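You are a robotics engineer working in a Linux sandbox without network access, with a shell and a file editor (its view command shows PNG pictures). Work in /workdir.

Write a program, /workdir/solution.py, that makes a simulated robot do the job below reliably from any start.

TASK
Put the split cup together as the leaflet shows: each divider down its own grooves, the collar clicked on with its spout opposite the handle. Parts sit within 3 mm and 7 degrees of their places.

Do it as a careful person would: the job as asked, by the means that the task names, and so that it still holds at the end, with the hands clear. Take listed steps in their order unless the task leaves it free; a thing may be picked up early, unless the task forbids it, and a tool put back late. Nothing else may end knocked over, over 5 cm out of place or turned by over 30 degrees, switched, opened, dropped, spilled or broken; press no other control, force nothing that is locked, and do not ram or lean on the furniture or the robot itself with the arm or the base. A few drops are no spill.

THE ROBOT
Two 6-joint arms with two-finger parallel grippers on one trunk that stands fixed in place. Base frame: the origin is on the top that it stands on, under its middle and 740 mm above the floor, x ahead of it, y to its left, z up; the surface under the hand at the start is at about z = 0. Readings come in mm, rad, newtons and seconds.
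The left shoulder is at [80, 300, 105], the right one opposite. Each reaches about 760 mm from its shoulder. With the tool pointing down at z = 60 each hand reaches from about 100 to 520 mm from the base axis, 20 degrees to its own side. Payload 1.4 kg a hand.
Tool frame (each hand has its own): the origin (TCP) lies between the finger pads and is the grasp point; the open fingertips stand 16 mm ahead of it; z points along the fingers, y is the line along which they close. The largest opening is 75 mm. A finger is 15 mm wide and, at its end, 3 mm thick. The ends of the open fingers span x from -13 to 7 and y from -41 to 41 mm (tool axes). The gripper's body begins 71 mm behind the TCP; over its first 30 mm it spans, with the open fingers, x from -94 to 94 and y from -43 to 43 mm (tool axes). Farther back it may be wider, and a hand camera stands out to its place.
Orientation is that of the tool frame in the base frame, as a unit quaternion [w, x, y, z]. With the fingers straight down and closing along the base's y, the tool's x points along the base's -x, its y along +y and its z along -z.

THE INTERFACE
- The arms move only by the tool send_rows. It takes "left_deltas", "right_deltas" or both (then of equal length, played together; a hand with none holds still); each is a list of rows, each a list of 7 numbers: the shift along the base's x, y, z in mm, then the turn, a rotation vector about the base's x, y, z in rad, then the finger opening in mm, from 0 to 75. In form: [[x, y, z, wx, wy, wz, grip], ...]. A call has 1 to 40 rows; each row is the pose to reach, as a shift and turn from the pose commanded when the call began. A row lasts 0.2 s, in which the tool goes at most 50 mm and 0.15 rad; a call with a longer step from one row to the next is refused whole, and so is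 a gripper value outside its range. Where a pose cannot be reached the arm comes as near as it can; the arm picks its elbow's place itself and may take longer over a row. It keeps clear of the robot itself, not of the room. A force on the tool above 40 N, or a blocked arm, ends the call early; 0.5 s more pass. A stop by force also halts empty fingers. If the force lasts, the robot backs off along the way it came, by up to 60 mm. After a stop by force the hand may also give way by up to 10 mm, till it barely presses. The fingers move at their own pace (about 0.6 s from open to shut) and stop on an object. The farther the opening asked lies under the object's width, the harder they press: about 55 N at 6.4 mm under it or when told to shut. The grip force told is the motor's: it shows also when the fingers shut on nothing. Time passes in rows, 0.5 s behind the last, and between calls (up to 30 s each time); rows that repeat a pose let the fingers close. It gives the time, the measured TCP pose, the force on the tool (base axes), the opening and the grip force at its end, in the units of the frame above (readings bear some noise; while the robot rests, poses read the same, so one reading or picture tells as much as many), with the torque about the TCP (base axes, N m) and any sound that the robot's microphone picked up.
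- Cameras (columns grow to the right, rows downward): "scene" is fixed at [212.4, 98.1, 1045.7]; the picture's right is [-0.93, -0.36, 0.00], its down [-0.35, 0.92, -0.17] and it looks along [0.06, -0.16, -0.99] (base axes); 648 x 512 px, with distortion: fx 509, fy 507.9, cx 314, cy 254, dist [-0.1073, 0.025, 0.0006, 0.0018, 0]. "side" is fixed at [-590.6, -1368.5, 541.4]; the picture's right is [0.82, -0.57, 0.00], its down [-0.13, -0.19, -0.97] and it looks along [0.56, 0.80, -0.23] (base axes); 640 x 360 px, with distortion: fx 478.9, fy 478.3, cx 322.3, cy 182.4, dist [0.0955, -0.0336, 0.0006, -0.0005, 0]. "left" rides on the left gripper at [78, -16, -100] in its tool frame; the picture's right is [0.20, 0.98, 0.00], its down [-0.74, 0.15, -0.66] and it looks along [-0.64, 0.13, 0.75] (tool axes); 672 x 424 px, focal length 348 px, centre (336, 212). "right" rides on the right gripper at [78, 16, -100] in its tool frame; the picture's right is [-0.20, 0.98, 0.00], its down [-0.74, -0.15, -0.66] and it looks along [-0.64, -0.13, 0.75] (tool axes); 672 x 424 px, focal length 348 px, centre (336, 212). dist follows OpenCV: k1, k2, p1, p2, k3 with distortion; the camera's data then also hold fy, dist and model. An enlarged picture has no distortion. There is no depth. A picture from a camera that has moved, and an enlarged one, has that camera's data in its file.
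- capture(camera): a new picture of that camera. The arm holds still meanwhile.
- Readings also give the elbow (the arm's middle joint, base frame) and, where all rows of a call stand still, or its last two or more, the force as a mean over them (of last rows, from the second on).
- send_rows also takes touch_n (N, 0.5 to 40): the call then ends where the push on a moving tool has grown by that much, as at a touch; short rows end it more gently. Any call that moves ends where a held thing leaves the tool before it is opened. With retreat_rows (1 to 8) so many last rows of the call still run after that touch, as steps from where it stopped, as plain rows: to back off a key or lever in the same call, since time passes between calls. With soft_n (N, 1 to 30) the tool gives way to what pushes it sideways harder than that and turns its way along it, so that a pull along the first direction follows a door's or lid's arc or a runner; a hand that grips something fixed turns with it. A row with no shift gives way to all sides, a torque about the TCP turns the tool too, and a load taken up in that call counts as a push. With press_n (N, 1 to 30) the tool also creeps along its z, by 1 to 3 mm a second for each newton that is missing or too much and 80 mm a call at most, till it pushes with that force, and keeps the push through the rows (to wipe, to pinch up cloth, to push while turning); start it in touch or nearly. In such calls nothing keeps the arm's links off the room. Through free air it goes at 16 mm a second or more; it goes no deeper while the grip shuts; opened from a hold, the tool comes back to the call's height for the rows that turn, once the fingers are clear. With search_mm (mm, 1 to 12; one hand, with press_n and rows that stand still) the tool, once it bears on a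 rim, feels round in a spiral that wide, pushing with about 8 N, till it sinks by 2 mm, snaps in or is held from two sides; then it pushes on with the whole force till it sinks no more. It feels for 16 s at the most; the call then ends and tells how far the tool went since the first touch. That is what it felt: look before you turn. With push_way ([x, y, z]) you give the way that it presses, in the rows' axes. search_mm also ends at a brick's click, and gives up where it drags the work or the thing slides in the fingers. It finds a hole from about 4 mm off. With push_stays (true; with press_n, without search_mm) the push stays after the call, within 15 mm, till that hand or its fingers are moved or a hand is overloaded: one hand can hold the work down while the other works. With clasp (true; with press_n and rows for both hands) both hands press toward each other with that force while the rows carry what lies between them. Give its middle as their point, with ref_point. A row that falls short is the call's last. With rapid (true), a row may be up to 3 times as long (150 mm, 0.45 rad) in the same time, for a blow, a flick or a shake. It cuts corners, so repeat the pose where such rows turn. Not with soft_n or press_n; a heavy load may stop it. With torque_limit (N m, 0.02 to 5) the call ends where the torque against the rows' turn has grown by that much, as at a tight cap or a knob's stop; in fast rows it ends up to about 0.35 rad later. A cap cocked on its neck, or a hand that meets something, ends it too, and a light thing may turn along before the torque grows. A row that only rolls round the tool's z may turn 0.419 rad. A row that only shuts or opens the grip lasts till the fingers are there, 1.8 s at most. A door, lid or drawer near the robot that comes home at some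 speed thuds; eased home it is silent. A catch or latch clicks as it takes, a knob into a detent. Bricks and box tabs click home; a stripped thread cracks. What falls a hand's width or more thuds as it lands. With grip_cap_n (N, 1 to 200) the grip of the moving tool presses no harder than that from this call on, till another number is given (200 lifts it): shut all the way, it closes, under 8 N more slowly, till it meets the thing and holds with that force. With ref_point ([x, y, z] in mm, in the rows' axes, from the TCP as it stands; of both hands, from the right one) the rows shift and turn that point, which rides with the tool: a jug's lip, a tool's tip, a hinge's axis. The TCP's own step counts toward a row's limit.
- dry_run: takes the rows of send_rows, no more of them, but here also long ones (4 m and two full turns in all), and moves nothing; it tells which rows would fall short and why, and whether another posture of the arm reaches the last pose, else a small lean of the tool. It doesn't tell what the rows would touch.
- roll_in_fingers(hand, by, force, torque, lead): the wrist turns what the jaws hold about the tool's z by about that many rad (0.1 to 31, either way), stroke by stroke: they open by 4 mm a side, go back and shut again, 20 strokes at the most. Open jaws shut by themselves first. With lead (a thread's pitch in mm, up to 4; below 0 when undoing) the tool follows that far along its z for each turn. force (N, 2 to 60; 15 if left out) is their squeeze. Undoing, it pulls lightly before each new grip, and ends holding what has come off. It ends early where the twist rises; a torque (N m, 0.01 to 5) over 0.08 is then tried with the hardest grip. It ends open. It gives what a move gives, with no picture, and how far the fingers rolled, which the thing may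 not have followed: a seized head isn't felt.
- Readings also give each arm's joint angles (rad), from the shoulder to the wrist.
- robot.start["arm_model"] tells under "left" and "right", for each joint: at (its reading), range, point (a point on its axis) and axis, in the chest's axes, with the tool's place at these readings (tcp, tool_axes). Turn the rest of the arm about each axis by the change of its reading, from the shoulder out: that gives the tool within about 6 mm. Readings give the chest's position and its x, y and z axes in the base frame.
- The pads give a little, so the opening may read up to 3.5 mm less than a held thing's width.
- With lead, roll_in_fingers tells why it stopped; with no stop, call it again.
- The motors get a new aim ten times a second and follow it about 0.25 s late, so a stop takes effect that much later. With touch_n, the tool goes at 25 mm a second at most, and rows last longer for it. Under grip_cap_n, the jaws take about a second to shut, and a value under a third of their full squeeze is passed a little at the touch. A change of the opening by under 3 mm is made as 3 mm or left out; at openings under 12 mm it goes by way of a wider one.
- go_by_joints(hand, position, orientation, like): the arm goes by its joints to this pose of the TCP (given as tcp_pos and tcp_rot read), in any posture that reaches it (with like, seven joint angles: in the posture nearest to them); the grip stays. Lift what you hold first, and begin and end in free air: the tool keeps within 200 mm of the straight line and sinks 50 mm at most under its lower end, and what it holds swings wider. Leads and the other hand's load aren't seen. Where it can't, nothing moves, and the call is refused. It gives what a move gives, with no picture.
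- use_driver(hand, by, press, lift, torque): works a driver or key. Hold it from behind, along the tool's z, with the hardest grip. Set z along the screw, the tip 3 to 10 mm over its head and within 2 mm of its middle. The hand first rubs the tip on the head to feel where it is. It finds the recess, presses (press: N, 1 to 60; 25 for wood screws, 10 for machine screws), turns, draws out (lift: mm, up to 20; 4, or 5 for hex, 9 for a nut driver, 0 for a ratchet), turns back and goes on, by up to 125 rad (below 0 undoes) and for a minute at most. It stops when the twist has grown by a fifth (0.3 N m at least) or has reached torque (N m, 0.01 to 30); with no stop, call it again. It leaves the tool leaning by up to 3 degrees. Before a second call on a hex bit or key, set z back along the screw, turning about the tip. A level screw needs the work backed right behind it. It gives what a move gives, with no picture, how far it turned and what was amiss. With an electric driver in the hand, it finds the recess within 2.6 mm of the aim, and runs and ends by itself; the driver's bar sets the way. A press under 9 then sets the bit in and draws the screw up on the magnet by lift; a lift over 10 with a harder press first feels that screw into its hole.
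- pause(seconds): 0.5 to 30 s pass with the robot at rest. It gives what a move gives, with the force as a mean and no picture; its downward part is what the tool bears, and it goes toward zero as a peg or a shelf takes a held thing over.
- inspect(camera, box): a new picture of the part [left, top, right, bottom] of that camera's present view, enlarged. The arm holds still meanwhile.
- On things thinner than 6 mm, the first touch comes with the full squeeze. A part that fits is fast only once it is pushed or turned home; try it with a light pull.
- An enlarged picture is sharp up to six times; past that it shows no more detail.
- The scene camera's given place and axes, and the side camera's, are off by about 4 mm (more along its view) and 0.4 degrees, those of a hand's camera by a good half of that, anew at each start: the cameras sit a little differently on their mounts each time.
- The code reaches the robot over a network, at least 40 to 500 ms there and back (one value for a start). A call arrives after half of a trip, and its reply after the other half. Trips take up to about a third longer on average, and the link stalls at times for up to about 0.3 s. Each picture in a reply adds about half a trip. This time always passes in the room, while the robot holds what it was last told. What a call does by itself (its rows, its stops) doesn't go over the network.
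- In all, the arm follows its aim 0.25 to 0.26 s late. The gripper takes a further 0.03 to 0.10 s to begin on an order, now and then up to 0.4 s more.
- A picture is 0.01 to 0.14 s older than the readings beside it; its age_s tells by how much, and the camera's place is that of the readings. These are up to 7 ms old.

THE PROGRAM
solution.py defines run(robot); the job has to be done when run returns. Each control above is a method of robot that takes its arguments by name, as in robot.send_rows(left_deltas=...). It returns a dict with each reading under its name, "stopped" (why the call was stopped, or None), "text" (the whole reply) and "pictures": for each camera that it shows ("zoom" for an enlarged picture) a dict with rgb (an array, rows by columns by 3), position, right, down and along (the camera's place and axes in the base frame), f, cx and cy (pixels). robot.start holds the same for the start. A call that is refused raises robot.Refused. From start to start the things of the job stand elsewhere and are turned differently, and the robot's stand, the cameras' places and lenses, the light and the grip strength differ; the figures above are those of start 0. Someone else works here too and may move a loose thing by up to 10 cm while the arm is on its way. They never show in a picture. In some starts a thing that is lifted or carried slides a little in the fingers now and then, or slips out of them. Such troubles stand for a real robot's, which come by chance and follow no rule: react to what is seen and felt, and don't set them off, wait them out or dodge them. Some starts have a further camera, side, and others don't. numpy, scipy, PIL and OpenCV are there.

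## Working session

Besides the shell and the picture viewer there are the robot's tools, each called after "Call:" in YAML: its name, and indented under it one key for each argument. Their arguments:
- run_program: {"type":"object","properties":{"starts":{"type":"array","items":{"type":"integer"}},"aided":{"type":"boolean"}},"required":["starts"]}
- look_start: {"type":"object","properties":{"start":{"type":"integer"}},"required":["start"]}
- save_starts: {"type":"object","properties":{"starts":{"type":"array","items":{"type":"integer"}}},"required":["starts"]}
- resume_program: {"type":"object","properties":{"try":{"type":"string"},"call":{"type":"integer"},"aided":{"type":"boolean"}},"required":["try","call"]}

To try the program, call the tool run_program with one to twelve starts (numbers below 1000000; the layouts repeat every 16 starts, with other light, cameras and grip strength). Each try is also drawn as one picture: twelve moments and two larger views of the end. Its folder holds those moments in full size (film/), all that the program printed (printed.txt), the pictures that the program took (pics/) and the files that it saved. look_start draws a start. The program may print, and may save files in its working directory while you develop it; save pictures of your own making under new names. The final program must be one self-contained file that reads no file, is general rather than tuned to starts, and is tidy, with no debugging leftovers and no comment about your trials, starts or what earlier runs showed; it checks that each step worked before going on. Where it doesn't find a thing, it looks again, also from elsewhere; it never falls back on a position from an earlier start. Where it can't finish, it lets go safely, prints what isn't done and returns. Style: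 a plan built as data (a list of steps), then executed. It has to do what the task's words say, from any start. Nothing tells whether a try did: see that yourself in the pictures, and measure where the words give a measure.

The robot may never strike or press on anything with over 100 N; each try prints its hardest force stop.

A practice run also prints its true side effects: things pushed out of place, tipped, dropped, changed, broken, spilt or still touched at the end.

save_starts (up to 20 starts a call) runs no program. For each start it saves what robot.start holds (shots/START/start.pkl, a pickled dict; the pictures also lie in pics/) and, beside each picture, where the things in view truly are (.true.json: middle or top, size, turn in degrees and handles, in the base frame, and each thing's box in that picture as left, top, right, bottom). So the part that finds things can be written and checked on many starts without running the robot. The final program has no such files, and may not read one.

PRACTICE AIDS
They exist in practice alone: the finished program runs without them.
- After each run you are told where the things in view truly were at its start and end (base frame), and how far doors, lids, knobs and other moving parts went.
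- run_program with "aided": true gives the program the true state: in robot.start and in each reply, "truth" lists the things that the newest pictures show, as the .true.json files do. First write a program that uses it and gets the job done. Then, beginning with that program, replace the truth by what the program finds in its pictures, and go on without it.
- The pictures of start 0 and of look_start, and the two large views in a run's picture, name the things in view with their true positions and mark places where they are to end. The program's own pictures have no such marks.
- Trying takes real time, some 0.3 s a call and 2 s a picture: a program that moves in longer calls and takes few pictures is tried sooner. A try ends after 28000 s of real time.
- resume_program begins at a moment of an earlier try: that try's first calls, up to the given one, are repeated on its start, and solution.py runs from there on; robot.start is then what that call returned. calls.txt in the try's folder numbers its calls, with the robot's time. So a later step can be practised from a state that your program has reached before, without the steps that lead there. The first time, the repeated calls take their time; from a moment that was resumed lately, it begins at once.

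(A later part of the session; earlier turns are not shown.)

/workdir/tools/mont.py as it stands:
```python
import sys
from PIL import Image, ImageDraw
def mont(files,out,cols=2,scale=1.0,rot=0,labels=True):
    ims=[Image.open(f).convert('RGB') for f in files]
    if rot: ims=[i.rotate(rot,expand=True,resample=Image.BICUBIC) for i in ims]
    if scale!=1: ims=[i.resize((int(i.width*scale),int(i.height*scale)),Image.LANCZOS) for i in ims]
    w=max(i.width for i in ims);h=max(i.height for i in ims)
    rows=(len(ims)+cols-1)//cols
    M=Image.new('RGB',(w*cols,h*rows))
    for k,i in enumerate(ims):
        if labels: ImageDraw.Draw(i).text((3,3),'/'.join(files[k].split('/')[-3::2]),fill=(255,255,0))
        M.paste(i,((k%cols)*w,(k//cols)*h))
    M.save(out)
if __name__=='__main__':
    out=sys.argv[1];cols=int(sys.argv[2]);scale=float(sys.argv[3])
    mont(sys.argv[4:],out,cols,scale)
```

Call:
run_program:
  starts: [90,91,92,93,94,95,96,97,99,100,101,102]

```text
start 90: the program ran to its end; ended at 588 s after 294 calls; force stops 0; side effects: none; picture: runs/032_start90/film.png
truly, at the start (base frame, mm): purple divider middle [399.0, 180.0, 62.0], turned -90.0 degrees; teal divider middle [357.0, 180.0, 62.0], turned -90.0 degrees; teal divider middle [441.0, 180.0, 62.0], turned -90.0 degrees; pink divider middle [273.0, 180.0, 62.0], turned -90.0 degrees; pink divider middle [315.0, 180.0, 62.0], turned -90.0 degrees; black handle middle [486.0, 24.0, 32.0], turned -79.0 degrees; flow comb middle [278.0, -350.0, 24.0], turned 0.0 degrees; spout collar middle [533.0, -358.0, 14.0], turned -162.0 degrees; split cup middle [338.0, -52.0, 48.0], turned -90.0 degrees; cup leaflet middle [630.0, -27.0, 133.0], turned -92.0 degrees
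truly, at the end (base frame, mm): purple divider middle [339.0, -58.0, 59.0], turned -90.0 degrees; teal divider middle [322.0, -60.0, 59.0], turned -90.0 degrees; teal divider middle [355.0, -59.0, 59.0], turned -90.0 degrees; pink divider middle [305.0, -58.0, 59.0], turned -89.0 degrees; pink divider middle [372.0, -61.0, 59.0], turned -90.0 degrees; black handle middle [338.0, 23.0, 51.0], turned -90.0 degrees; flow comb middle [339.0, -122.0, 115.0], turned 90.0 degrees; spout collar middle [339.0, -70.0, 99.0], turned -90.0 degrees

start 91: the program ran to its end; ended at 467 s after 285 calls; force stops 0; side effects: none; picture: runs/032_start91/film.png
truly, at the start (base frame, mm): purple divider middle [225.0, 56.0, 62.0], turned -45.0 degrees; teal divider middle [196.0, 26.0, 62.0], turned -45.0 degrees; teal divider middle [255.0, 85.0, 62.0], turned -45.0 degrees; pink divider middle [136.0, -34.0, 62.0], turned -45.0 degrees; pink divider middle [166.0, -4.0, 62.0], turned -45.0 degrees; black handle middle [225.0, -162.0, 32.0], turned 108.0 degrees; flow comb middle [515.0, -404.0, 24.0], turned 45.0 degrees; spout collar middle [552.0, -282.0, 14.0], turned -71.0 degrees; split cup middle [347.0, -152.0, 48.0], turned -45.0 degrees; cup leaflet middle [501.0, 60.0, 133.0], turned -46.0 degrees
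truly, at the end (base frame, mm): purple divider middle [354.0, -158.0, 59.0], turned -46.0 degrees; teal divider middle [342.0, -170.0, 59.0], turned -46.0 degrees; teal divider middle [366.0, -146.0, 59.0], turned -46.0 degrees; pink divider middle [331.0, -182.0, 59.0], turned -46.0 degrees; pink divider middle [379.0, -135.0, 59.0], turned -46.0 degrees; black handle middle [297.0, -99.0, 51.0], turned -46.0 degrees; flow comb middle [397.0, -203.0, 115.0], turned 134.0 degrees; spout collar middle [362.0, -165.0, 99.0], turned -46.0 degrees; split cup middle [349.0, -152.0, 48.0], turned -46.0 degrees

start 92: the program ran to its end; ended at 542 s after 294 calls; force stops 0; side effects: none; picture: runs/032_start92/film.png
truly, at the start (base frame, mm): purple divider middle [399.0, 180.0, 62.0], turned -90.0 degrees; teal divider middle [357.0, 180.0, 62.0], turned -90.0 degrees; teal divider middle [441.0, 180.0, 62.0], turned -90.0 degrees; pink divider middle [273.0, 180.0, 62.0], turned -90.0 degrees; pink divider middle [315.0, 180.0, 62.0], turned -90.0 degrees; black handle middle [346.0, -219.0, 32.0], turned -172.0 degrees; flow comb middle [278.0, -350.0, 24.0], turned 0.0 degrees; spout collar middle [435.0, -386.0, 14.0], turned 27.0 degrees; split cup middle [338.0, -52.0, 48.0], turned -90.0 degrees; cup leaflet middle [584.0, 20.0, 133.0], turned -92.0 degrees
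truly, at the end (base frame, mm): purple divider middle [339.0, -60.0, 59.0], turned -91.0 degrees; teal divider middle [322.0, -58.0, 59.0], turned -91.0 degrees; teal divider middle [356.0, -60.0, 59.0], turned -91.0 degrees; pink divider middle [305.0, -57.0, 59.0], turned -91.0 degrees; pink divider middle [373.0, -59.0, 59.0], turned -91.0 degrees; black handle middle [340.0, 23.0, 51.0], turned -91.0 degrees; flow comb middle [338.0, -121.0, 115.0], turned 89.0 degrees; spout collar middle [339.0, -70.0, 99.0], turned -91.0 degrees

start 93: the program ran to its end; ended at 364 s after 243 calls; force stops 0; side effects: none; picture: runs/032_start93/film.png
truly, at the start (base frame, mm): purple divider middle [399.0, 180.0, 62.0], turned -90.0 degrees; teal divider middle [357.0, 180.0, 62.0], turned -90.0 degrees; teal divider middle [441.0, 180.0, 62.0], turned -90.0 degrees; pink divider middle [273.0, 180.0, 62.0], turned -90.0 degrees; pink divider middle [315.0, 180.0, 62.0], turned -90.0 degrees; black handle middle [472.0, -161.0, 32.0], turned -83.0 degrees; flow comb middle [278.0, -350.0, 24.0], turned 0.0 degrees; spout collar middle [443.0, -345.0, 14.0], turned 156.0 degrees; split cup middle [338.0, -52.0, 48.0], turned -90.0 degrees; cup leaflet middle [633.0, 25.0, 133.0], turned -95.0 degrees
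truly, at the end (base frame, mm): purple divider middle [340.0, -57.0, 59.0], turned -92.0 degrees; teal divider middle [357.0, -58.0, 59.0], turned -92.0 degrees; teal divider middle [324.0, -56.0, 59.0], turned -92.0 degrees; pink divider middle [374.0, -57.0, 59.0], turned -92.0 degrees; pink divider middle [307.0, -55.0, 59.0], turned -92.0 degrees; black handle middle [343.0, 25.0, 51.0], turned -91.0 degrees; flow comb middle [339.0, -119.0, 115.0], turned -92.0 degrees; spout collar middle [340.0, -68.0, 99.0], turned -92.0 degrees

start 94: the program ran to its end; ended at 628 s after 351 calls; force stops 0; side effects: none; picture: runs/032_start94/film.png
truly, at the start (base frame, mm): purple divider middle [399.0, 180.0, 62.0], turned -90.0 degrees; teal divider middle [357.0, 180.0, 62.0], turned -90.0 degrees; teal divider middle [441.0, 180.0, 62.0], turned -90.0 degrees; pink divider middle [273.0, 180.0, 62.0], turned -90.0 degrees; pink divider middle [315.0, 180.0, 62.0], turned -90.0 degrees; black handle middle [172.0, -258.0, 32.0], turned -164.0 degrees; flow comb middle [278.0, -350.0, 24.0], turned 0.0 degrees; spout collar middle [453.0, -356.0, 14.0], turned 51.0 degrees; split cup middle [338.0, -52.0, 48.0], turned -90.0 degrees; cup leaflet middle [602.0, -2.0, 133.0], turned -84.0 degrees
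truly, at the end (base frame, mm): purple divider middle [341.0, -60.0, 59.0], turned -92.0 degrees; teal divider middle [324.0, -58.0, 59.0], turned -92.0 degrees; teal divider middle [358.0, -60.0, 59.0], turned -92.0 degrees; pink divider middle [307.0, -58.0, 59.0], turned -92.0 degrees; pink divider middle [375.0, -59.0, 59.0], turned -92.0 degrees; black handle middle [344.0, 23.0, 51.0], turned -92.0 degrees; flow comb middle [340.0, -120.0, 115.0], turned -91.0 degrees; spout collar middle [341.0, -70.0, 99.0], turned -91.0 degrees

start 95: the program ran to its end; ended at 580 s after 305 calls; force stops 0; side effects: none; picture: runs/032_start95/film.png
truly, at the start (base frame, mm): purple divider middle [399.0, 180.0, 62.0], turned -90.0 degrees; teal divider middle [357.0, 180.0, 62.0], turned -90.0 degrees; teal divider middle [441.0, 180.0, 62.0], turned -90.0 degrees; pink divider middle [273.0, 180.0, 62.0], turned -90.0 degrees; pink divider middle [315.0, 180.0, 62.0], turned -90.0 degrees; black handle middle [204.0, -375.0, 32.0], turned 137.0 degrees; flow comb middle [278.0, -350.0, 24.0], turned 0.0 degrees; spout collar middle [358.0, -224.0, 14.0], turned 159.0 degrees; split cup middle [338.0, -52.0, 48.0], turned -90.0 degrees; cup leaflet middle [627.0, -32.0, 133.0], turned -94.0 degrees
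truly, at the end (base frame, mm): purple divider middle [341.0, -59.0, 59.0], turned -90.0 degrees; teal divider middle [324.0, -59.0, 59.0], turned -90.0 degrees; teal divider middle [358.0, -60.0, 59.0], turned -90.0 degrees; pink divider middle [307.0, -60.0, 59.0], turned -90.0 degrees; pink divider middle [375.0, -59.0, 59.0], turned -90.0 degrees; black handle middle [340.0, 23.0, 51.0], turned -90.0 degrees; flow comb middle [340.0, -121.0, 115.0], turned 90.0 degrees; spout collar middle [341.0, -71.0, 99.0], turned -90.0 degrees

start 96: the program ran to its end; ended at 593 s after 342 calls; force stops 0; side effects: none; picture: runs/032_start96/film.png
truly, at the start (base frame, mm): purple divider middle [399.0, 180.0, 62.0], turned -90.0 degrees; teal divider middle [357.0, 180.0, 62.0], turned -90.0 degrees; teal divider middle [441.0, 180.0, 62.0], turned -90.0 degrees; pink divider middle [273.0, 180.0, 62.0], turned -90.0 degrees; pink divider middle [315.0, 180.0, 62.0], turned -90.0 degrees; black handle middle [428.0, -196.0, 32.0], turned -55.0 degrees; flow comb middle [278.0, -350.0, 24.0], turned 0.0 degrees; spout collar middle [524.0, -347.0, 14.0], turned -130.0 degrees; split cup middle [338.0, -52.0, 48.0], turned -90.0 degrees; cup leaflet middle [652.0, 13.0, 133.0], turned -90.0 degrees
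truly, at the end (base frame, mm): purple divider middle [338.0, -58.0, 59.0], turned -91.0 degrees; teal divider middle [322.0, -56.0, 59.0], turned -91.0 degrees; teal divider middle [355.0, -57.0, 59.0], turned -91.0 degrees; pink divider middle [305.0, -55.0, 59.0], turned -91.0 degrees; pink divider middle [372.0, -57.0, 59.0], turned -91.0 degrees; black handle middle [340.0, 26.0, 51.0], turned -91.0 degrees; flow comb middle [337.0, -119.0, 115.0], turned 89.0 degrees; spout collar middle [338.0, -68.0, 99.0], turned -91.0 degrees

start 97: the program ran to its end; ended at 585 s after 316 calls; force stops 0; side effects: none; picture: runs/032_start97/film.png
truly, at the start (base frame, mm): purple divider middle [225.0, 56.0, 62.0], turned -45.0 degrees; teal divider middle [196.0, 26.0, 62.0], turned -45.0 degrees; teal divider middle [255.0, 85.0, 62.0], turned -45.0 degrees; pink divider middle [136.0, -34.0, 62.0], turned -45.0 degrees; pink divider middle [166.0, -4.0, 62.0], turned -45.0 degrees; black handle middle [266.0, -409.0, 32.0], turned -154.0 degrees; flow comb middle [515.0, -404.0, 24.0], turned 45.0 degrees; spout collar middle [662.0, -343.0, 14.0], turned 96.0 degrees; cup leaflet middle [536.0, 67.0, 133.0], turned -46.0 degrees; split cup middle [347.0, -152.0, 48.0], turned -45.0 degrees
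truly, at the end (base frame, mm): purple divider middle [353.0, -156.0, 59.0], turned -46.0 degrees; teal divider middle [365.0, -145.0, 59.0], turned -46.0 degrees; teal divider middle [341.0, -169.0, 59.0], turned -46.0 degrees; pink divider middle [377.0, -132.0, 59.0], turned -45.0 degrees; pink divider middle [329.0, -181.0, 59.0], turned -46.0 degrees; black handle middle [295.0, -98.0, 51.0], turned -46.0 degrees; flow comb middle [397.0, -200.0, 115.0], turned 135.0 degrees; spout collar middle [361.0, -164.0, 99.0], turned -45.0 degrees; split cup middle [348.0, -151.0, 48.0], turned -46.0 degrees

start 99: the program ran to its end; ended at 513 s after 294 calls; force stops 0; side effects: none; picture: runs/032_start99/film.png
truly, at the start (base frame, mm): purple divider middle [399.0, 180.0, 62.0], turned -90.0 degrees; teal divider middle [357.0, 180.0, 62.0], turned -90.0 degrees; teal divider middle [441.0, 180.0, 62.0], turned -90.0 degrees; pink divider middle [273.0, 180.0, 62.0], turned -90.0 degrees; pink divider middle [315.0, 180.0, 62.0], turned -90.0 degrees; black handle middle [469.0, -151.0, 32.0], turned 88.0 degrees; flow comb middle [278.0, -350.0, 24.0], turned 0.0 degrees; spout collar middle [405.0, -330.0, 14.0], turned 118.0 degrees; split cup middle [338.0, -52.0, 48.0], turned -90.0 degrees; cup leaflet middle [645.0, -54.0, 133.0], turned -88.0 degrees
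truly, at the end (base frame, mm): purple divider middle [340.0, -61.0, 59.0], turned -90.0 degrees; teal divider middle [357.0, -61.0, 59.0], turned -90.0 degrees; teal divider middle [323.0, -60.0, 59.0], turned -90.0 degrees; pink divider middle [375.0, -60.0, 59.0], turned -90.0 degrees; pink divider middle [306.0, -59.0, 59.0], turned -90.0 degrees; black handle middle [340.0, 22.0, 51.0], turned -90.0 degrees; flow comb middle [340.0, -122.0, 115.0], turned -90.0 degrees; spout collar middle [340.0, -71.0, 99.0], turned -90.0 degrees

start 100: the program ran to its end; ended at 446 s after 282 calls; force stops 0; side effects: none; picture: runs/032_start100/film.png
truly, at the start (base frame, mm): purple divider middle [399.0, 180.0, 62.0], turned -90.0 degrees; teal divider middle [357.0, 180.0, 62.0], turned -90.0 degrees; teal divider middle [441.0, 180.0, 62.0], turned -90.0 degrees; pink divider middle [273.0, 180.0, 62.0], turned -90.0 degrees; pink divider middle [315.0, 180.0, 62.0], turned -90.0 degrees; black handle middle [317.0, -167.0, 32.0], turned -66.0 degrees; flow comb middle [278.0, -350.0, 24.0], turned 0.0 degrees; spout collar middle [453.0, -368.0, 14.0], turned 177.0 degrees; split cup middle [338.0, -52.0, 48.0], turned -90.0 degrees; cup leaflet middle [593.0, 32.0, 133.0], turned -92.0 degrees
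truly, at the end (base frame, mm): purple divider middle [341.0, -57.0, 59.0], turned -91.0 degrees; teal divider middle [324.0, -57.0, 59.0], turned -91.0 degrees; teal divider middle [358.0, -58.0, 59.0], turned -91.0 degrees; pink divider middle [307.0, -56.0, 59.0], turned -91.0 degrees; pink divider middle [375.0, -57.0, 59.0], turned -91.0 degrees; black handle middle [342.0, 25.0, 51.0], turned -91.0 degrees; flow comb middle [340.0, -119.0, 115.0], turned -91.0 degrees; spout collar middle [341.0, -68.0, 99.0], turned -91.0 degrees

start 101: the program ran to its end; ended at 437 s after 282 calls; force stops 0; side effects: none; picture: runs/032_start101/film.png
truly, at the start (base frame, mm): purple divider middle [399.0, 180.0, 62.0], turned -90.0 degrees; teal divider middle [357.0, 180.0, 62.0], turned -90.0 degrees; teal divider middle [441.0, 180.0, 62.0], turned -90.0 degrees; pink divider middle [273.0, 180.0, 62.0], turned -90.0 degrees; pink divider middle [315.0, 180.0, 62.0], turned -90.0 degrees; black handle middle [278.0, -160.0, 32.0], turned 37.0 degrees; flow comb middle [278.0, -350.0, 24.0], turned 0.0 degrees; spout collar middle [388.0, -265.0, 14.0], turned 88.0 degrees; split cup middle [338.0, -52.0, 48.0], turned -90.0 degrees; cup leaflet middle [611.0, -27.0, 133.0], turned -91.0 degrees
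truly, at the end (base frame, mm): purple divider middle [339.0, -59.0, 59.0], turned -90.0 degrees; teal divider middle [356.0, -58.0, 59.0], turned -90.0 degrees; teal divider middle [322.0, -58.0, 59.0], turned -90.0 degrees; pink divider middle [372.0, -58.0, 59.0], turned -90.0 degrees; pink divider middle [305.0, -58.0, 59.0], turned -90.0 degrees; black handle middle [339.0, 24.0, 51.0], turned -90.0 degrees; flow comb middle [339.0, -121.0, 115.0], turned -90.0 degrees; spout collar middle [339.0, -70.0, 99.0], turned -90.0 degrees

start 102: the program ran to its end; ended at 582 s after 306 calls; force stops 0; side effects: none; picture: runs/032_start102/film.png
truly, at the start (base frame, mm): purple divider middle [225.0, 56.0, 62.0], turned -45.0 degrees; teal divider middle [196.0, 26.0, 62.0], turned -45.0 degrees; teal divider middle [255.0, 85.0, 62.0], turned -45.0 degrees; pink divider middle [136.0, -34.0, 62.0], turned -45.0 degrees; pink divider middle [166.0, -4.0, 62.0], turned -45.0 degrees; black handle middle [525.0, -185.0, 32.0], turned 60.0 degrees; flow comb middle [515.0, -404.0, 24.0], turned 45.0 degrees; spout collar middle [223.0, -429.0, 14.0], turned 131.0 degrees; split cup middle [347.0, -152.0, 48.0], turned -45.0 degrees; cup leaflet middle [558.0, 60.0, 133.0], turned -46.0 degrees
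truly, at the end (base frame, mm): purple divider middle [352.0, -156.0, 59.0], turned -47.0 degrees; teal divider middle [341.0, -167.0, 59.0], turned -47.0 degrees; teal divider middle [365.0, -144.0, 59.0], turned -47.0 degrees; pink divider middle [328.0, -178.0, 59.0], turned -47.0 degrees; pink divider middle [378.0, -133.0, 59.0], turned -47.0 degrees; black handle middle [297.0, -94.0, 51.0], turned -47.0 degrees; flow comb middle [395.0, -200.0, 115.0], turned 133.0 degrees; spout collar middle [360.0, -163.0, 99.0], turned -47.0 degrees; split cup middle [347.0, -150.0, 48.0], turned -47.0 degrees
```

```bash
cd /workdir && python3 tools/health.py 032; grep -h "Trying again\|Stopped\|stays where" runs/032_*/log.txt; for d in runs/032_*; do echo $d $(grep -c "Trying again" $d/log.txt); done
```

```text
032_start100 gauges 4 3 3 3 3 5 4 4 low {'rack': 0.51} | 
032_start101 gauges 3 4 3 3 3 6 4 4 low {'rack': 0.39} | [purple divider] rack hand off 22
032_start102 gauges 3 4 5 3 4 4 4 3 low {'rack': 0.55, 'collar': 0.53} | >the collar is not where it was.
032_start90 gauges 3 4 3 3 4 4 4 7 low {'rack': 0.43} | >the rack is not where it was. ; [first pink divider] noway
032_start91 gauges 4 4 5 4 3 4 3 3 low {} | 
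032_start92 gauges 3 3 4 4 3 4 3 3 low {'rack': 0.46} | 
032_start93 gauges 3 3 3 3 3 4 3 3 low {'rack': 0.37} | 
032_start94 gauges 4 4 4 4 3 6 3 3 low {'rack': 0.42} | >the collar is not where it was.
032_start95 gauges 4 3 3 3 4 13 4 3 low {'rack': 0.54} | [handle] #158 !! stopped in row 8 (right hand): the force on the tool changed by as much as was ask
032_start96 gauges 4 4 4 3 3 5 3 8 low {'rack': 0.38, 'cup': 0.57} | [first pink divider] noway ; >the collar is not where it was. ; SEATED comb False [ 0.5 -0.7  1.1] 0.64
032_start97 gauges 3 3 4 4 3 4 5 3 low {'rack': 0.35} | >the right arm cannot reach there.
032_start99 gauges 3 4 4 4 4 4 4 3 low {'rack': 0.4} | [handle] #160 !! stopped in row 8 (right hand): the force on the tool changed by as much as was ask
Trying again: the collar is not where it was.
Trying again: the rack is not where it was.
Trying again: the collar is not where it was.
Trying again: the collar is not where it was.
Trying again: the right arm cannot reach there.
runs/032_start100 0
runs/032_start101 0
runs/032_start102 1
runs/032_start90 1
runs/032_start91 0
runs/032_start92 0
runs/032_start93 0
runs/032_start94 1
runs/032_start95 0
runs/032_start96 1
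runs/032_start97 1
runs/032_start99 0
```

```bash
cd /workdir && grep -n -B6 -A12 "Trying again" runs/032_start90/log.txt | cut -c1-220; echo ------; grep -n -B12 -A14 "Trying again" runs/032_start97/log.txt | cut -c1-220
```

```text
9-#9 find cup True last share 0.86 [339.9 -62.2  -0. ] y-90.0 t[-0.  0.]
10-#9 ===== STEP 0 fit_part purple divider
11-#9 t=27 CHOOSE purple divider: left lee 11 w 3 pitch 45 bearing 180 final True to [339.9 -62.2   5.2] y90.0 t[-0.  0.]
12-  #11 travel left -> [394.  243.6 174.1] off [3.2 1.8 1.7] 
13-  #12 left sees rack share 0.54 hand off [ 0.1 -4.   0.7] [ 1.8 -1.6 -0. ]
14-  #14 left sees rack share 0.52 hand off [0. 0. 0.] [0. 0. 0.]
15:Trying again: the rack is not where it was.
16-  #16 travel left -> [192.8 432.4 218.7] off [-1.   0.7 -1.1] 
17-  #16 travel right -> [ 109.5 -485.   214.8] off [-0.3  1.5  0.2] 
18-#17 find leaflet True last share 0.90 [633.  -29.7   0. ] y-92.6 t[ 0. -0.]
19-#18 find collar True last share 0.82 [ 544.8 -355.8   -0. ] y-161.6 t[ 0. -0.]
20-#19 find handle True last share 0.74 [487.4  21.4  -0. ] y-79.2 t[-0.  0.]
21-#20 find cup True last share 0.86 [340.  -62.2  -0. ] y-90.0 t[-0.  0.]
22-#20 ===== STEP 0 fit_part purple divider
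23-#20 t=60 CHOOSE purple divider: left lee 11 w 3 pitch 45 bearing 180 final True to [340.  -62.2   5.2] y90.0 t[-0.  0.]
24-  #22 travel left -> [396.9 245.7 174.3] off [ 0.3 -0.3  1.5] 
25-  #23 left sees rack share 0.52 hand off [-0.2 -0.1 -0. ] [-0. -0.  0.]
26-  #25 left sees rack share 0.49 hand off [ 0.7  0.1 -0.3] [-0.  -0.1 -0.1]
27-  #31 travel right -> [ 211.1 -136.8  178.2] off [0.2 1.5 1.1] 
------
125-  held handle x1 share 0.68 tool-in-part [-24.1   0.2  58.5] pitch 29.1 w 18.1 F [ 1.9 -3.7  3. ] REL [-81.2   1.   84. ] y0.2 t[ 0.2 -0.1] 
126-    #193 at 66: aside 0.6 above -0.9 [0. 1.]
127-  held handle x1 share 0.62 tool-in-part [-23.9  -0.9  57.8] pitch 28.9 w 18.1 F [ 2.3 -3.9  1.9] REL [-81.7  -0.1  66.8] y-0.3 t[ 0.1 -0.2] 
128-    #196 at 48: aside 0.6 above -0.0 [-0.5 -0.1]
129-    #197 at 0: aside 0.3 above 2.0 [ 0.3 -0.2]
130-  SEATED handle True [ 2.6 -0.4 -1. ] 0.66 
131-#201 ===== STEP 6 fit_part collar
132-#201 t=666 CHOOSE collar: right lee 9 w 13 pitch 38 bearing -145 final False to [ 341.9 -402.7    0. ] y70.0 t[0. 0.]
133-  #203 travel right -> [ 596.6 -360.9   50.9] off [5.9 6.  6.2] 
134-  #204 right sees collar share 0.81 hand off [-0.7  0.6 -0.5] [0.2 1.6 0.4]
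135-  #206 right sees collar share 0.80 hand off [ 0.4 -2.9 -0.7] [-0.  -0.  -0.3]
136-  #208 right sees collar share 0.79 hand off [-0.   0.2  0.1] [ 0. -0. -0.]
137:Trying again: the right arm cannot reach there.
138-  #216 travel left -> [179.8 439.7 215.8] off [-0.5  0.3 -2.6] 
139-  #218 travel right -> [ 109.9 -471.3  212.5] off [-0.5 -0.  -1.4] 
140-#219 find leaflet True last share 0.87 [538.1  74.6   0. ] y-46.2 t[0. 0.]
141-#220 find cup True last share 0.87 [ 352.6 -148.8    0. ] y-45.3 t[-0. -0.]
142-#220 ===== STEP 6 fit_part collar
143-#220 t=719 CHOOSE collar: right lee 7 w 13 pitch 38 bearing -145 final False to [ 341.9 -402.7    0. ] y40.0 t[0. 0.]
144-  #222 travel right -> [ 292.2 -384.8   47.8] off [ 0.9 -1.   0.9] 
145-  #226 travel left -> [179.8 439.7 215.8] off [-0.5  0.3 -2.6] 
146-  #228 travel right -> [ 107.9 -473.   208.4] off [1.5 1.8 2.7] 
147-#235 find collar True last share 0.12 [ 341.1 -400.2   -0. ] y40.0 t[0. 0.]
148-#235 t=758 CHOOSE collar: right lee 11 w 46 pitch 12 bearing 0 final True to [ 352.6 -148.8   86.2] y-45.3 t[-0. -0.]
149-  #237 travel right -> [ 374.7 -370.2  117.6] off [-0.6 -2.4 -1.7] 
150-  #238 right sees collar share 0.83 hand off [1.1 2.2 1.3] [-0.9  0.6 -0.5]
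151-  #240 right sees collar share 0.84 hand off [-0.2  1.2  0.4] [0.  0.1 0.3]
```

```bash
cd /workdir && awk '/STEP 5/,/STEP 6/' runs/032_start95/log.txt | cut -c1-200 | head -90
```

```text
#139 ===== STEP 5 fit_part handle
   dry: right hand would fall short: row 10 (row 10: the arm would meet the robot's body; short by 15.0 mm and 0.0 rad; no clear posture reaches the last pose from here; it does with the tool turned b
   dry: right hand would fall short: row 10 (row 10: the arm would meet the robot's body; short by 24.0 mm and 0.0 rad; no clear posture reaches the last pose from here; it does with the tool turned b
#144 t=464 CHOOSE handle: right lee 11 w 18 pitch 15 bearing 180 final False to [252.7  70.2   0. ] y-50.0 t[0. 0.]
  #146 travel right -> [ 218.8 -378.1  104.1] off [-2.9  0.7 -0.9] 
  #147 right sees handle share 0.84 hand off [-4.2  1.8  2. ] [1.4 0.2 0.6]
  #153 travel left -> [198.4 436.7 215.4] off [-2.   0.1 -0.6] 
  #156 travel right -> [240.6  85.2  85.3] off [-0.3 -1.  -0.2] 
   #158 !! stopped in row 8 (right hand): the force on the tool changed by as much as was asked; the commanded pose now lies on the row's line, as far along as the tool got
  #160 travel left -> [198.4 436.7 215.4] off [-2.   0.1 -0.6] 
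  #162 travel right -> [ 105.8 -488.8  215.3] off [-0.5 -0.3  3.9] 
#164 find handle True last share 0.75 [253.8  68.8  -0. ] y-48.8 t[-0.  0.]
#164 t=535 CHOOSE handle: left lee 11 w 18 pitch 15 bearing 0 final True to [347.   25.4  18.8] y-89.5 t[-0.  0.]
  #166 travel left -> [235.9  93.  106.4] off [-4.9  1.7 -3.3] 
  #167 left sees handle share 0.72 hand off [-0.9  3.9 -1.6] [-0.6 -0.2 -0.5]
  #173 travel right -> [ 270.6 -129.7  208.8] off [ 1.5  0.4 -1.5] 
  #174 right sees cup share 0.73 hand off [ 0.1  2.1 -0.2] [-1.1  1.2 -0.9]
  #176 travel left -> [346.9  50.3 171.5] off [ 0.7 -2.2  0.5] 
  #176 travel right -> [ 270.7 -127.7  208.5] off [ 1.5  0.4 -1.5] 
  held handle x1 share 0.74 tool-in-part [-25.   -2.6  54.2] pitch 13.6 w 18.2 F [-5.6  5.3 -5.4] REL [-81.2  -0.  117.9] y-3.9 t[-1.5  1.2] 
    #179 at 80: aside 0.9 above -1.3 [-0.8 -0.4]
  held handle x1 share 0.68 tool-in-part [-24.9  -2.   54.4] pitch 13.8 w 18.2 F [ 3.3 -3.7  1.6] REL [-82.   -1.1  97.6] y0.2 t[1.  0.1] 
    #181 at 80: aside 1.0 above -1.6 [-0.8 -1.1]
    #182 at 80: aside 0.6 above 0.7 [0.4 0.7]
  held handle x1 share 0.69 tool-in-part [-25.   -1.5  54.2] pitch 13.7 w 18.2 F [ 3.2 -3.   1.5] REL [-80.8   0.2  99.8] y0.1 t[0.3 0.2] 
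    #184 at 80: aside 0.5 above 0.9 [0.4 0.2]
  held handle x1 share 0.73 tool-in-part [-24.5  -1.6  53.9] pitch 13.7 w 18.2 F [ 2.3 -1.8  6.1] REL [-81.    1.5  94.8] y-0.1 t[-1.  -0.5] 
    #187 at 66: aside 0.9 above 10.4 [0.3 1.5]
    #187 at 100: aside 2.1 above -23.6 [1.8 1.5]
  held handle x1 share 0.71 tool-in-part [-24.8  -1.7  53.9] pitch 13.5 w 18.2 F [-5.5  3.8 -4.2] REL [-80.7   2.7 118.8] y-0.1 t[-1.5 -0.6] 
    #191 at 80: aside 0.7 above -0.0 [0.6 0.7]
  held handle x1 share 0.72 tool-in-part [-24.6  -1.7  54.5] pitch 13.8 w 17.9 F [ 4.  -3.6  1.1] REL [-82.1   2.6  98.1] y-0.1 t[0.1 0.5] 
    #193 at 80: aside 0.4 above -0.8 [0.1 0.8]
  held handle x1 share 0.65 tool-in-part [-24.1  -2.3  53.5] pitch 13.7 w 17.9 F [ 4.2 -2.5  6.8] REL [-81.4   1.7  95.2] y0.1 t[-0.7 -0.7] 
    #196 at 66: aside 0.9 above 10.7 [ 0.8 -0.1]
    #196 at 100: aside 1.8 above -23.3 [1.4 1.7]
  held handle x1 share 0.71 tool-in-part [-23.7  -2.8  54.2] pitch 13.4 w 17.9 F [-4.4  4.9 -4.4] REL [-80.4   1.5 119.8] y0.4 t[-1.2 -0.8] 
    #200 at 80: aside 0.4 above 0.5 [0.3 0.3]
  held handle x1 share 0.69 tool-in-part [-24.7  -1.6  54.2] pitch 13.7 w 17.9 F [ 3.7 -3.5  1.8] REL [-80.2  -0.9  99.2] y-0.1 t[ 0.3 -0. ] 
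    #202 at 80: aside 1.3 above 0.2 [ 1.  -0.9]
    #203 at 80: aside 0.2 above -0.5 [0.1 0.3]
  held handle x1 share 0.68 tool-in-part [-24.9  -1.6  54.3] pitch 13.7 w 17.9 F [ 1.8 -2.9  1.8] REL [-81.    0.4  98.2] y0.1 t[ 0.1 -0. ] 
    #205 at 80: aside 0.4 above -0.7 [0.2 0.4]
  held handle x1 share 0.68 tool-in-part [-25.   -1.8  54.3] pitch 13.7 w 17.9 F [ 2.9 -3.   1.5] REL [-81.8  -1.1  84.5] y-0.1 t[-0.   0.1] 
    #208 at 66: aside 0.9 above -0.3 [-0.5 -1.1]
  held handle x1 share 0.76 tool-in-part [-25.3  -2.   54.3] pitch 13.7 w 17.9 F [ 1.8 -1.4  0.9] REL [-81.6  -0.6  69.6] y0.1 t[-0.3 -0.2] 
    #211 at 48: aside 0.5 above 3.0 [-0.4 -0.6]
  held handle x1 share 0.75 tool-in-part [-25.2  -2.3  53.9] pitch 13.7 w 17.9 F [-2.1  0.3  0.3] REL [-81.5  -0.7  64.5] y0.1 t[-0.3 -0.1] 
    #214 at 48: aside 0.5 above -2.2 [-0.2 -0.7]
    #215 at 0: aside 0.6 above 2.4 [ 0.1 -0.8]
  SEATED handle True [-0.1 -1.7  0.2] 0.72 
#219 ===== STEP 6 fit_part collar
```

```bash
cd /workdir && ls runs/032_start90 | head -20; python3 tools/mont.py v/m.png 2 1.0 runs/032_start90/o012.jpg runs/032_start90/o014.jpg runs/032_start90/o023.jpg runs/032_start90/o025.jpg; cat tools/regress.py; cat tools/dev.py | head -120
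```

```text
calls.txt
film
film.png
log.txt
o012.jpg
o014.jpg
o023.jpg
o025.jpg
o032.jpg
o035.jpg
o036.jpg
o038.jpg
o039.jpg
o041.jpg
o042.jpg
o047.jpg
o048.jpg
o053.jpg
o062.jpg
o065.jpg
exec(open('/workdir/tools/dev.py').read())
import sys,collections
# recorded gauges, replayed from disturbed guesses; optional patch file as first argument
exec(open(sys.argv[1]).read())
IM=[];rng=np.random.default_rng(0);C=collections.defaultdict(list)
for run in sys.argv[2:]:
    seen=collections.Counter()
    for r in rec(run):
        if r['kind']=='held':
            k=r['part'].split()[-1];seen[r['part']]+=1
            if seen[r['part']]>2 or r['part'].startswith('second') or (run,r['calls'][0])==('031_start80',25): continue
            sh=SHAPES[r['part']];v=runview(run,r['calls'][0],r['views'][0]);T={n:f for n,f in r['things'].items() if n!=r['part']}
            cov=[(hand_solid(r['width']),r['hand'],2.)]+[(SHAPES[n].solid,f,.4) for n,f in T.items()]+[(CUP_WALL,T['cup'],0.)]
        elif r['kind']=='bearings' and r['thing'] in('handle','collar') and not seen['comb'] and not seen['b'+r['thing']]:
            k='loose '+r['thing'];seen['b'+r['thing']]+=1;sh=SHAPES[r['thing']];v=runview(run,r['call'],r['view']);cov=[(hand_solid(60),r['true'],2.)]
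        else: continue
        if k=='comb' or k not in os.environ.get('K',k): continue
        for d in (-14,0,14):
            G=moved(r['frame'],d*unit(apply(r['frame'],sh.middle)-v.eye)*(1 if r['kind']=='held' else .6)+rng.normal(0,2,3),rng.normal(0,.015,3))
            F,s=sighted(v,sh,[G],22,FREE,cov);e=np.linalg.norm(apply(F,sh.middle)-apply(r['frame'],sh.middle));C[k].append((e,s))
            if e>2.5: print(run,k,r.get('call',r.get('calls')),round(e,1),round(s,2));IM.append(draw(v,[(sh,r['frame']),(sh,F)],covers=cov))
if IM: grid(IM[:6],f'v/r{len(sys.argv)}.png',2)
for k,L in C.items():
    L=np.array(L);ok=L[:,0]<2.5;print(k,len(L),'ok',ok.sum(),'median err %.2f share %.3f'%(np.median(L[ok,0]),L[ok,1].mean()),'bad',L[~ok].round(2).tolist()[:8])
import glob,json,pickle,os,time
for f in sorted(glob.glob('/workdir/src/[a-z]_*.py')): exec(compile(open(f).read(),f,'exec'))
np.set_printoptions(precision=2,suppress=True,linewidth=200)
def loadpic(f):
    f=f[:-4] if f.endswith('.png') else f
    d=json.load(open(f+'.json')); d['rgb']=cv2.imread(f+'.png')[:,:,::-1].copy(); return d
def V(f): return View(loadpic(f))
def draw(view,items,s=1,crop=None,covers=(),gamma=1):
    im=view.rgb[:,:,::-1].copy()
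    if gamma!=1: im=(255*(im/255.)**gamma).astype(np.uint8)
    im=cv2.resize(im,None,fx=s,fy=s,interpolation=cv2.INTER_CUBIC)
    cols=[(0,255,255),(255,0,255),(0,255,0),(255,255,0),(0,0,255)]
    for k,(sh,T) in enumerate(items):
        _,px,n=outline(view,sh,T,covers)
        for p,m in zip((px+.5)*s-.5,n):
            t=np.array([m[1],-m[0]])*1.2
            cv2.line(im,tuple(((p-t)*16).astype(int)),tuple(((p+t)*16).astype(int)),cols[k%5],1,cv2.LINE_AA,4)
    if crop is not None: im=im[int(crop[1]*s):int(crop[3]*s),int(crop[0]*s):int(crop[2]*s)]
    return im
def grid(ims,out,cols=2):
    h=max(i.shape[0] for i in ims);w=max(i.shape[1] for i in ims);r=(len(ims)+cols-1)//cols
    M=np.zeros((h*r,w*cols,3),np.uint8)
    for k,i in enumerate(ims): M[k//cols*h:k//cols*h+i.shape[0],k%cols*w:k%cols*w+i.shape[1]]=i
    cv2.imwrite(out,M)
def show(T): return f"{T[:3,3]} yaw {np.degrees(yaw_of(T)):.2f} tilt {np.degrees([T[0,2],T[1,2]])}"
def locate(view,shape,T,reach=30,rolls=(-6,-3,0,3,6),spread=(10,10,10,.06,.06,.06),covers=()):
    m=apply(T,shape.middle)
    res=search(view,shape,[rolled(view,T,m,np.radians(a)) for a in rolls],reach,covers)
    out=[fit([view],shape,swung(view,f,a,b),spread,covers) for s,f,a,b in res]
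    return max(out,key=lambda o:o[1])
def shapefit(build,P,free,groups,blur=(1,.5,.3,.2),spacing=2.0,covers=lambda g:(),psig=1.0,plain=False):
    """build(P)->(pieces,lines,fillers); groups: list of [views,T]"""
    P=dict(P);P0=dict(P)
    for width in blur:
        pcs,lines,fil=build(P); sh=Shape(pcs,lines,fil,spacing)
        def verts(Q):
            a,b,_=build(Q); return np.vstack([*a,*b])
        V0=verts(P); E=[];o=0
        for pc in pcs:
            pc=np.asarray(pc,float)
            for e in hull_edges(pc): E.append([o+np.abs(pc-x).sum(1).argmin() for x in e])
            o+=len(pc)
        for l in lines:
            E+=[[o+k,o+k+1] for k in range(len(l)-1)];o+=len(l)
        E=np.array(E);A=V0[E[:,0]];D=V0[E[:,1]]-A
        t=(((sh.points[:,None]-A)*D).sum(2)/np.maximum((D*D).sum(1),1e-9)).clip(0,1)
        k=np.linalg.norm(A+t[...,None]*D-sh.points[:,None],axis=2).argmin(1);t=t[np.arange(len(k)),k][:,None]
        dV=np.array([(verts({**P,n:P[n]+.01})-V0)*100 for n in free]); dP=dV[:,E[k,0]]*(1-t)+dV[:,E[k,1]]*t
        F=[]
        for gi,g in enumerate(groups):
            for v in g[0]:
                seen,px,n=outline(v,sh,g[1],covers(g))
                if len(seen)<8: continue
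                sg=max(width*v.scale(apply(g[1],sh.middle)),.7); pr=profiles(v,px,n,int(3*sg+4));of_,st_=edges_across(pr);fs=filled_sides(v,sh,g[1],seen);F.append((gi,v,seen,px,n,sg,of_,st_*(paint_match(pr,*fs)*(fs[0]^fs[1])[:,None] if plain else 1)))
        x=np.zeros(len(free));N=len(free)+6*len(groups)
        for it in range(10):
            H=np.eye(N)*1e-2;b=np.zeros(N);H[:len(free),:len(free)]+=np.eye(len(free))/psig**2
            b[:len(free)]=(np.array([P0[n]-P[n] for n in free])-x)/psig**2;sc=[]
            pts=sh.points+np.tensordot(x,dP,1)
            for gi,v,seen,px,n,sg,off,st in F:
                T=groups[gi][1];X=apply(T,pts[seen]);now=v.project(X);m=apply(T,sh.middle)
                ms=off-((now-px)*n).sum(1)[:,None];w=st*np.exp(-.5*(ms/sg)**2);tot=w.sum(1);tr=tot/(tot+.1);miss=(w*ms).sum(1)/np.maximum(tot,1e-9)
                r=np.stack([((v.project(X+.01*a)-now)*n).sum(1)*100 for a in np.eye(3)],1)
                J=np.zeros((len(seen),N));J[:,:len(free)]=((dP[:,seen]@T[:3,:3].T)*r).sum(2).T
                J[:,len(free)+6*gi:len(free)+6*gi+6]=np.c_[r,np.cross(X-m,r)]
                W=J*(tr/(2*sg*sg))[:,None];H+=W.T@J;b+=W.T@miss;sc.append(tr.mean())
            for gi,g in enumerate(groups):
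                if len(g)>2 and g[2] is not None:
                    i=len(free)+6*gi;H[i:i+6,i:i+6]+=np.diag(1/np.square(g[2]))*30
            s=np.linalg.solve(H,b);x+=s[:len(free)]
            for gi,g in enumerate(groups):
                d=s[len(free)+6*gi:][:6];m=apply(g[1],sh.middle);g[1]=pose(m+d[:3],turn(d[3:]))@pose(-m)@g[1]
        for n,d in zip(free,x):P[n]+=d
    sd=np.sqrt(np.diag(np.linalg.inv(H)))
    print(' '.join(f"{n}={P[n]:.2f}({s:.2f})" for n,s in zip(free,sd)));print(np.array(sc))
    return P
def ray(v,px):
    f=(np.array(px,float)-v.centre)/v.focal; return v.eye,unit(v.frame[:3,:3]@np.r_[f,1])
def tri(rays):
    A=sum(np.eye(3)-np.outer(d,d) for o,d in rays);b=sum((np.eye(3)-np.outer(d,d))@o for o,d in rays)
    p=np.linalg.solve(A,b);return p,np.array([np.linalg.norm(np.cross(p-o,d)) for o,d in rays])
def tcp(r,h):
    q=r[h+'_tcp_rot'];return pose(r[h+'_tcp_pos'],Rotation.from_quat([*q[1:],q[0]]).as_matrix())
def onplane(v,px,T,axis,val):
    o,d=ray(v,px);o=apply(inv(T),o);d=T[:3,:3].T@d;return o+d*(val-o[axis])/d[axis]
def truth_of(n):
    T={}
    for f in glob.glob(f'/workdir/shots/{n%16}/pics/000_*.true.json'):
        for t in json.load(open(f))['things']:
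            P=upright(*t['centre'][:2],t['foot_top_z'][0],np.radians(t['yaw']))
            if 'collar' in t['name']: P=P@pose((-11.3,0,0))
            if t['name']=='split cup': P=P@pose((7.5,0,0))
            T[t['name'].split()[-1] if 'divider' not in t['name'] else t['name']+str(t['centre'][0])]=P
    return T
def survey_pics(n):
    d=glob.glob(f'/workdir/runs/00[89]_start{n}')[0]
    return V(sorted(glob.glob(d+'/pics/*scene.png'))[-1]),[V(f) for f in sorted(glob.glob(d+'/pics/*zoom.png'))]
class Fake:
    def __init__(s,n): s.start=pickle.load(open(f'/workdir/shots/{n%16}/start.pkl','rb'))
    def dry_run(s,**k): return {'text':''}
def parked0(arm,heading,reach=190,z=215):
    return arm.posture(pose((*(arm.base+reach*np.array([np.cos(heading),np.sin(heading)])),z),hand_axes(heading,np.radians(25))))
def fake_bench(n):
    b=Bench(Fake(n));T=truth_of(n)
    for a in b.arms: a.joints=a.posture(parked(a,PARKING[a.side]));a.read=a.tools(a.joints)[0]
    ds=sorted([k for k in T if 'divider' in k],key=lambda k:T[k][0,3])
    b.things['rack'].put(upright(*np.mean([T[k][:2,3] for k in ds],0),0,yaw_of(T[ds[0]])))
    for k in ('leaflet','collar','handle','cup'): b.things[k].put(T[k])
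    b.things['holder'].put(flattened(T['comb']));b.things['comb'].put(T['comb'],b.things['holder'])
    for k,nm in zip(ds,('first pink','second pink','first teal','purple','second teal')): b.things[nm+' divider'].put(T[k],b.things['rack'])
    return b
def rec(run): return pickle.load(open(f'/workdir/runs/{run}/rec.pkl','rb'))
def runview(run,call,frame=None):
    d=f'/workdir/runs/{run}';L=[l.split() for l in open(d+'/calls.txt')]
    pics=sorted(f for f in glob.glob(d+'/pics/*.png') if not os.path.basename(f).startswith('000'))
    C=[int(l[0]) for l in L if l[-1] in('inspect','capture')];k=C.index(call)-len(C)
    v=V(pics[k])
    if frame is not None: v.frame=frame
    return v
```

View /workdir/v/m.png

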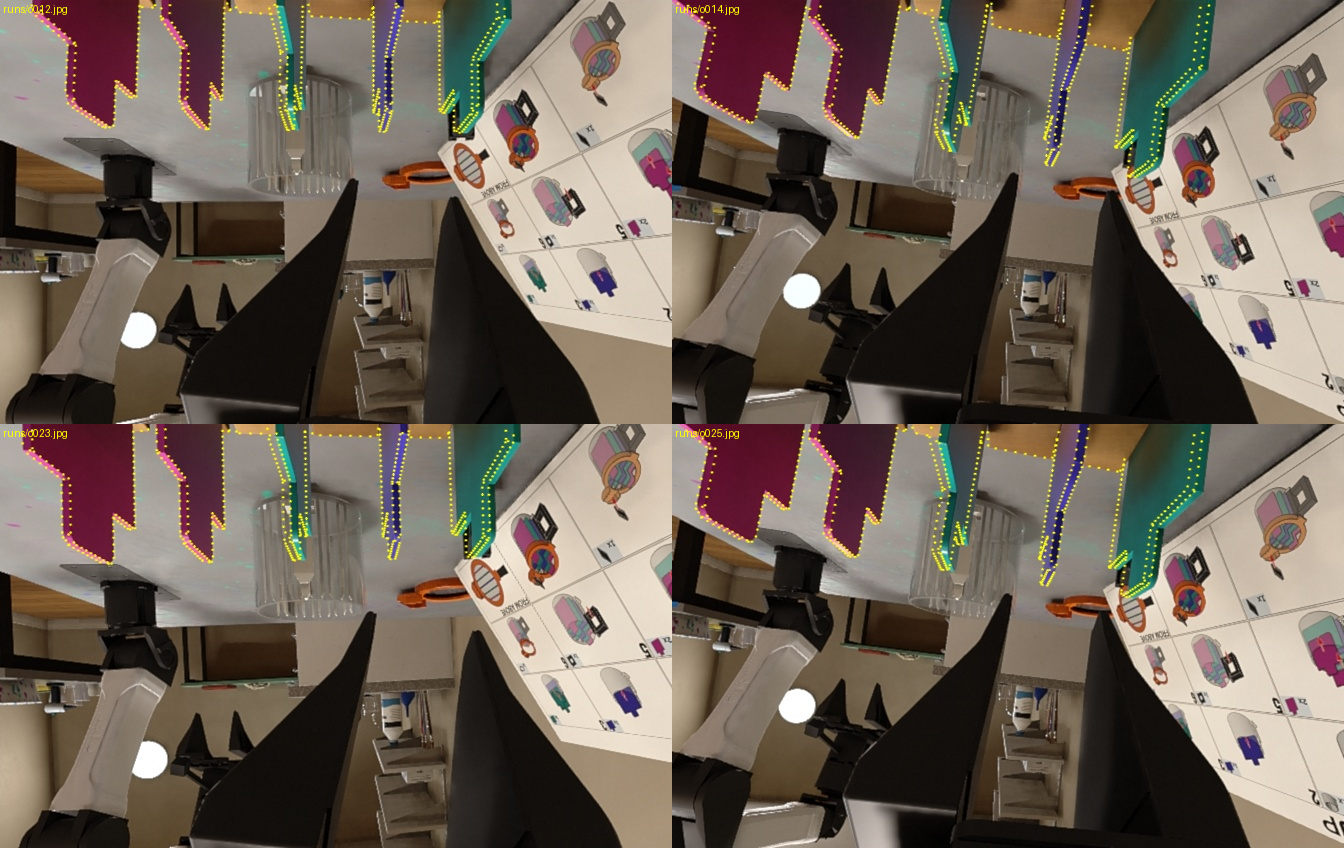

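```bash
cd /workdir && for f in runs/03[012]_*/log.txt; do echo $(dirname $f | cut -c6-) $(grep -m1 "^rack:" $f | sed 's/np.float64//g' | tr -d "'[]()" | sed 's/first//g; s/second//g' ); done; grep -m3 "find rack" runs/032_start90/log.txt
```

```text
030_start68 rack: purple di, -41, 2.0, tea, -83, 1.9, te, 1, 2.0, pin, 41, 1.7, pi, 83, 1.8
030_start69 rack: purple di, 42, -1.9, tea, 0, -1.8, te, 83, -2.0, pin, -83, -1.8, pi, -41, -1.8
030_start70 rack: purple di, -40, 2.0, tea, -83, 1.9, te, 1, 1.8, pin, 42, 1.5, pi, 83, 1.9
030_start72 rack: purple di, 43, -1.5, tea, 0, -1.6, te, 85, -1.5, pin, -83, -1.5, pi, -41, -1.6
030_start73 rack: purple di, 42, -1.7, tea, 0, -1.8, te, 82, -2.3, pin, -83, -1.9, pi, -41, -1.9
030_start74 rack: purple di, -42, 1.9, tea, -84, 1.9, te, 0, 1.9, pin, 42, 2.0, pi, 84, 2.0
030_start75 rack: purple di, 42, -1.6, tea, -1, -2.1, te, 84, -1.7, pin, -83, -1.7, pi, -41, -1.7
030_start76 rack: purple di, -42, 1.7, tea, -84, 1.7, te, 1, 2.2, pin, 41, 1.7, pi, 83, 1.8
030_start77 rack: purple di, 42, -1.6, tea, -1, -2.2, te, 84, -1.8, pin, -83, -1.6, pi, -41, -1.7
030_start78 rack: purple di, -42, 1.8, tea, -84, 1.8, te, 0, 1.8, pin, 42, 1.9, pi, 84, 1.9
030_start79 rack: purple di, -42, 1.6, tea, -85, 1.6, te, 0, 1.6, pin, 41, 1.7, pi, 83, 1.8
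030_start82 rack: purple di, 41, -1.9, tea, 0, -1.9, te, 83, -2.0, pin, -83, -2.0, pi, -41, -2.0
031_start104 rack: purple di, 42, -1.7, tea, 0, -1.8, te, 84, -1.7, pin, -84, -2.0, pi, -41, -1.9
031_start69 rack: purple di, 42, -1.9, tea, 0, -1.8, te, 83, -2.0, pin, -83, -1.8, pi, -41, -1.8
031_start80 rack: purple di, -42, 1.8, tea, -84, 1.8, te, 0, 1.8, pin, 41, 1.9, pi, 83, 1.8
031_start81 rack: purple di, 42, -1.8, tea, 0, -1.9, te, 82, -2.1, pin, -83, -2.0, pi, -41, -2.0
031_start83 rack: purple di, -42, 1.5, tea, -84, 1.7, te, 0, 1.6, pin, 41, 1.7, pi, 83, 1.7
031_start84 rack: purple di, -41, 1.9, tea, -83, 2.0, te, 0, 1.9, pin, 41, 2.0, pi, 83, 1.9
031_start85 rack: purple di, -42, 1.8, tea, -84, 1.9, te, 0, 1.8, pin, 41, 1.9, pi, 84, 1.9
031_start86 rack: purple di, 42, -1.7, tea, -1, -2.2, te, 84, -1.8, pin, -83, -1.8, pi, -41, -1.8
031_start87 rack: purple di, -42, 1.7, tea, -84, 1.7, te, 1, 2.2, pin, 41, 1.9, pi, 83, 1.9
031_start88 rack: purple di, -41, 1.7, tea, -83, 1.9, te, 0, 1.8, pin, 41, 1.8, pi, 83, 1.8
031_start89 rack: purple di, -42, 1.9, tea, -84, 1.9, te, 0, 1.9, pin, 41, 1.9, pi, 83, 1.9
031_start98 rack: purple di, 42, -1.8, tea, 0, -1.8, te, 84, -1.8, pin, -83, -1.8, pi, -41, -1.8
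032_start100 rack: purple di, -41, 2.2, tea, -83, 2.2, te, 0, 2.1, pin, 41, 2.1, pi, 83, 2.1
032_start101 rack: purple di, 42, -1.8, tea, 0, -1.9, te, 85, -1.7, pin, -84, -1.8, pi, -42, -1.8
032_start102 rack: purple di, -42, 1.6, tea, -82, 2.0, te, 1, 2.2, pin, 41, 1.7, pi, 83, 1.7
032_start90 rack: purple di, -42, 1.9, tea, -82, 2.2, te, 1, 2.3, pin, 41, 1.8, pi, 83, 1.8
032_start91 rack: purple di, -42, 1.6, tea, -82, 2.1, te, 1, 2.2, pin, 41, 1.8, pi, 83, 1.8
032_start92 rack: purple di, -41, 1.6, tea, -84, 2.1, te, 1, -1.8, pin, 41, 1.9, pi, 83, 1.9
032_start93 rack: purple di, 42, -1.6, tea, -1, -2.2, te, 84, -1.7, pin, -83, -1.8, pi, -41, -1.8
032_start94 rack: purple di, -42, 1.8, tea, -84, 1.7, te, 0, 1.9, pin, 42, 1.9, pi, 84, 2.0
032_start95 rack: purple di, -42, 1.8, tea, -84, 1.8, te, 0, 1.8, pin, 42, 2.0, pi, 84, 2.0
032_start96 rack: purple di, -40, 2.2, tea, -82, 2.1, te, 0, 1.7, pin, 41, 1.7, pi, 83, 1.7
032_start97 rack: purple di, 40, -1.9, tea, -2, -1.7, te, 82, -1.8, pin, -84, -1.7, pi, -45, -1.3
032_start99 rack: purple di, 42, -1.7, tea, -1, -2.1, te, 84, -1.7, pin, -83, -1.7, pi, -41, -1.7
#5 find rack True last share 0.83 [360.  177.7   0. ] y90.0 t[0. 0.]
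```

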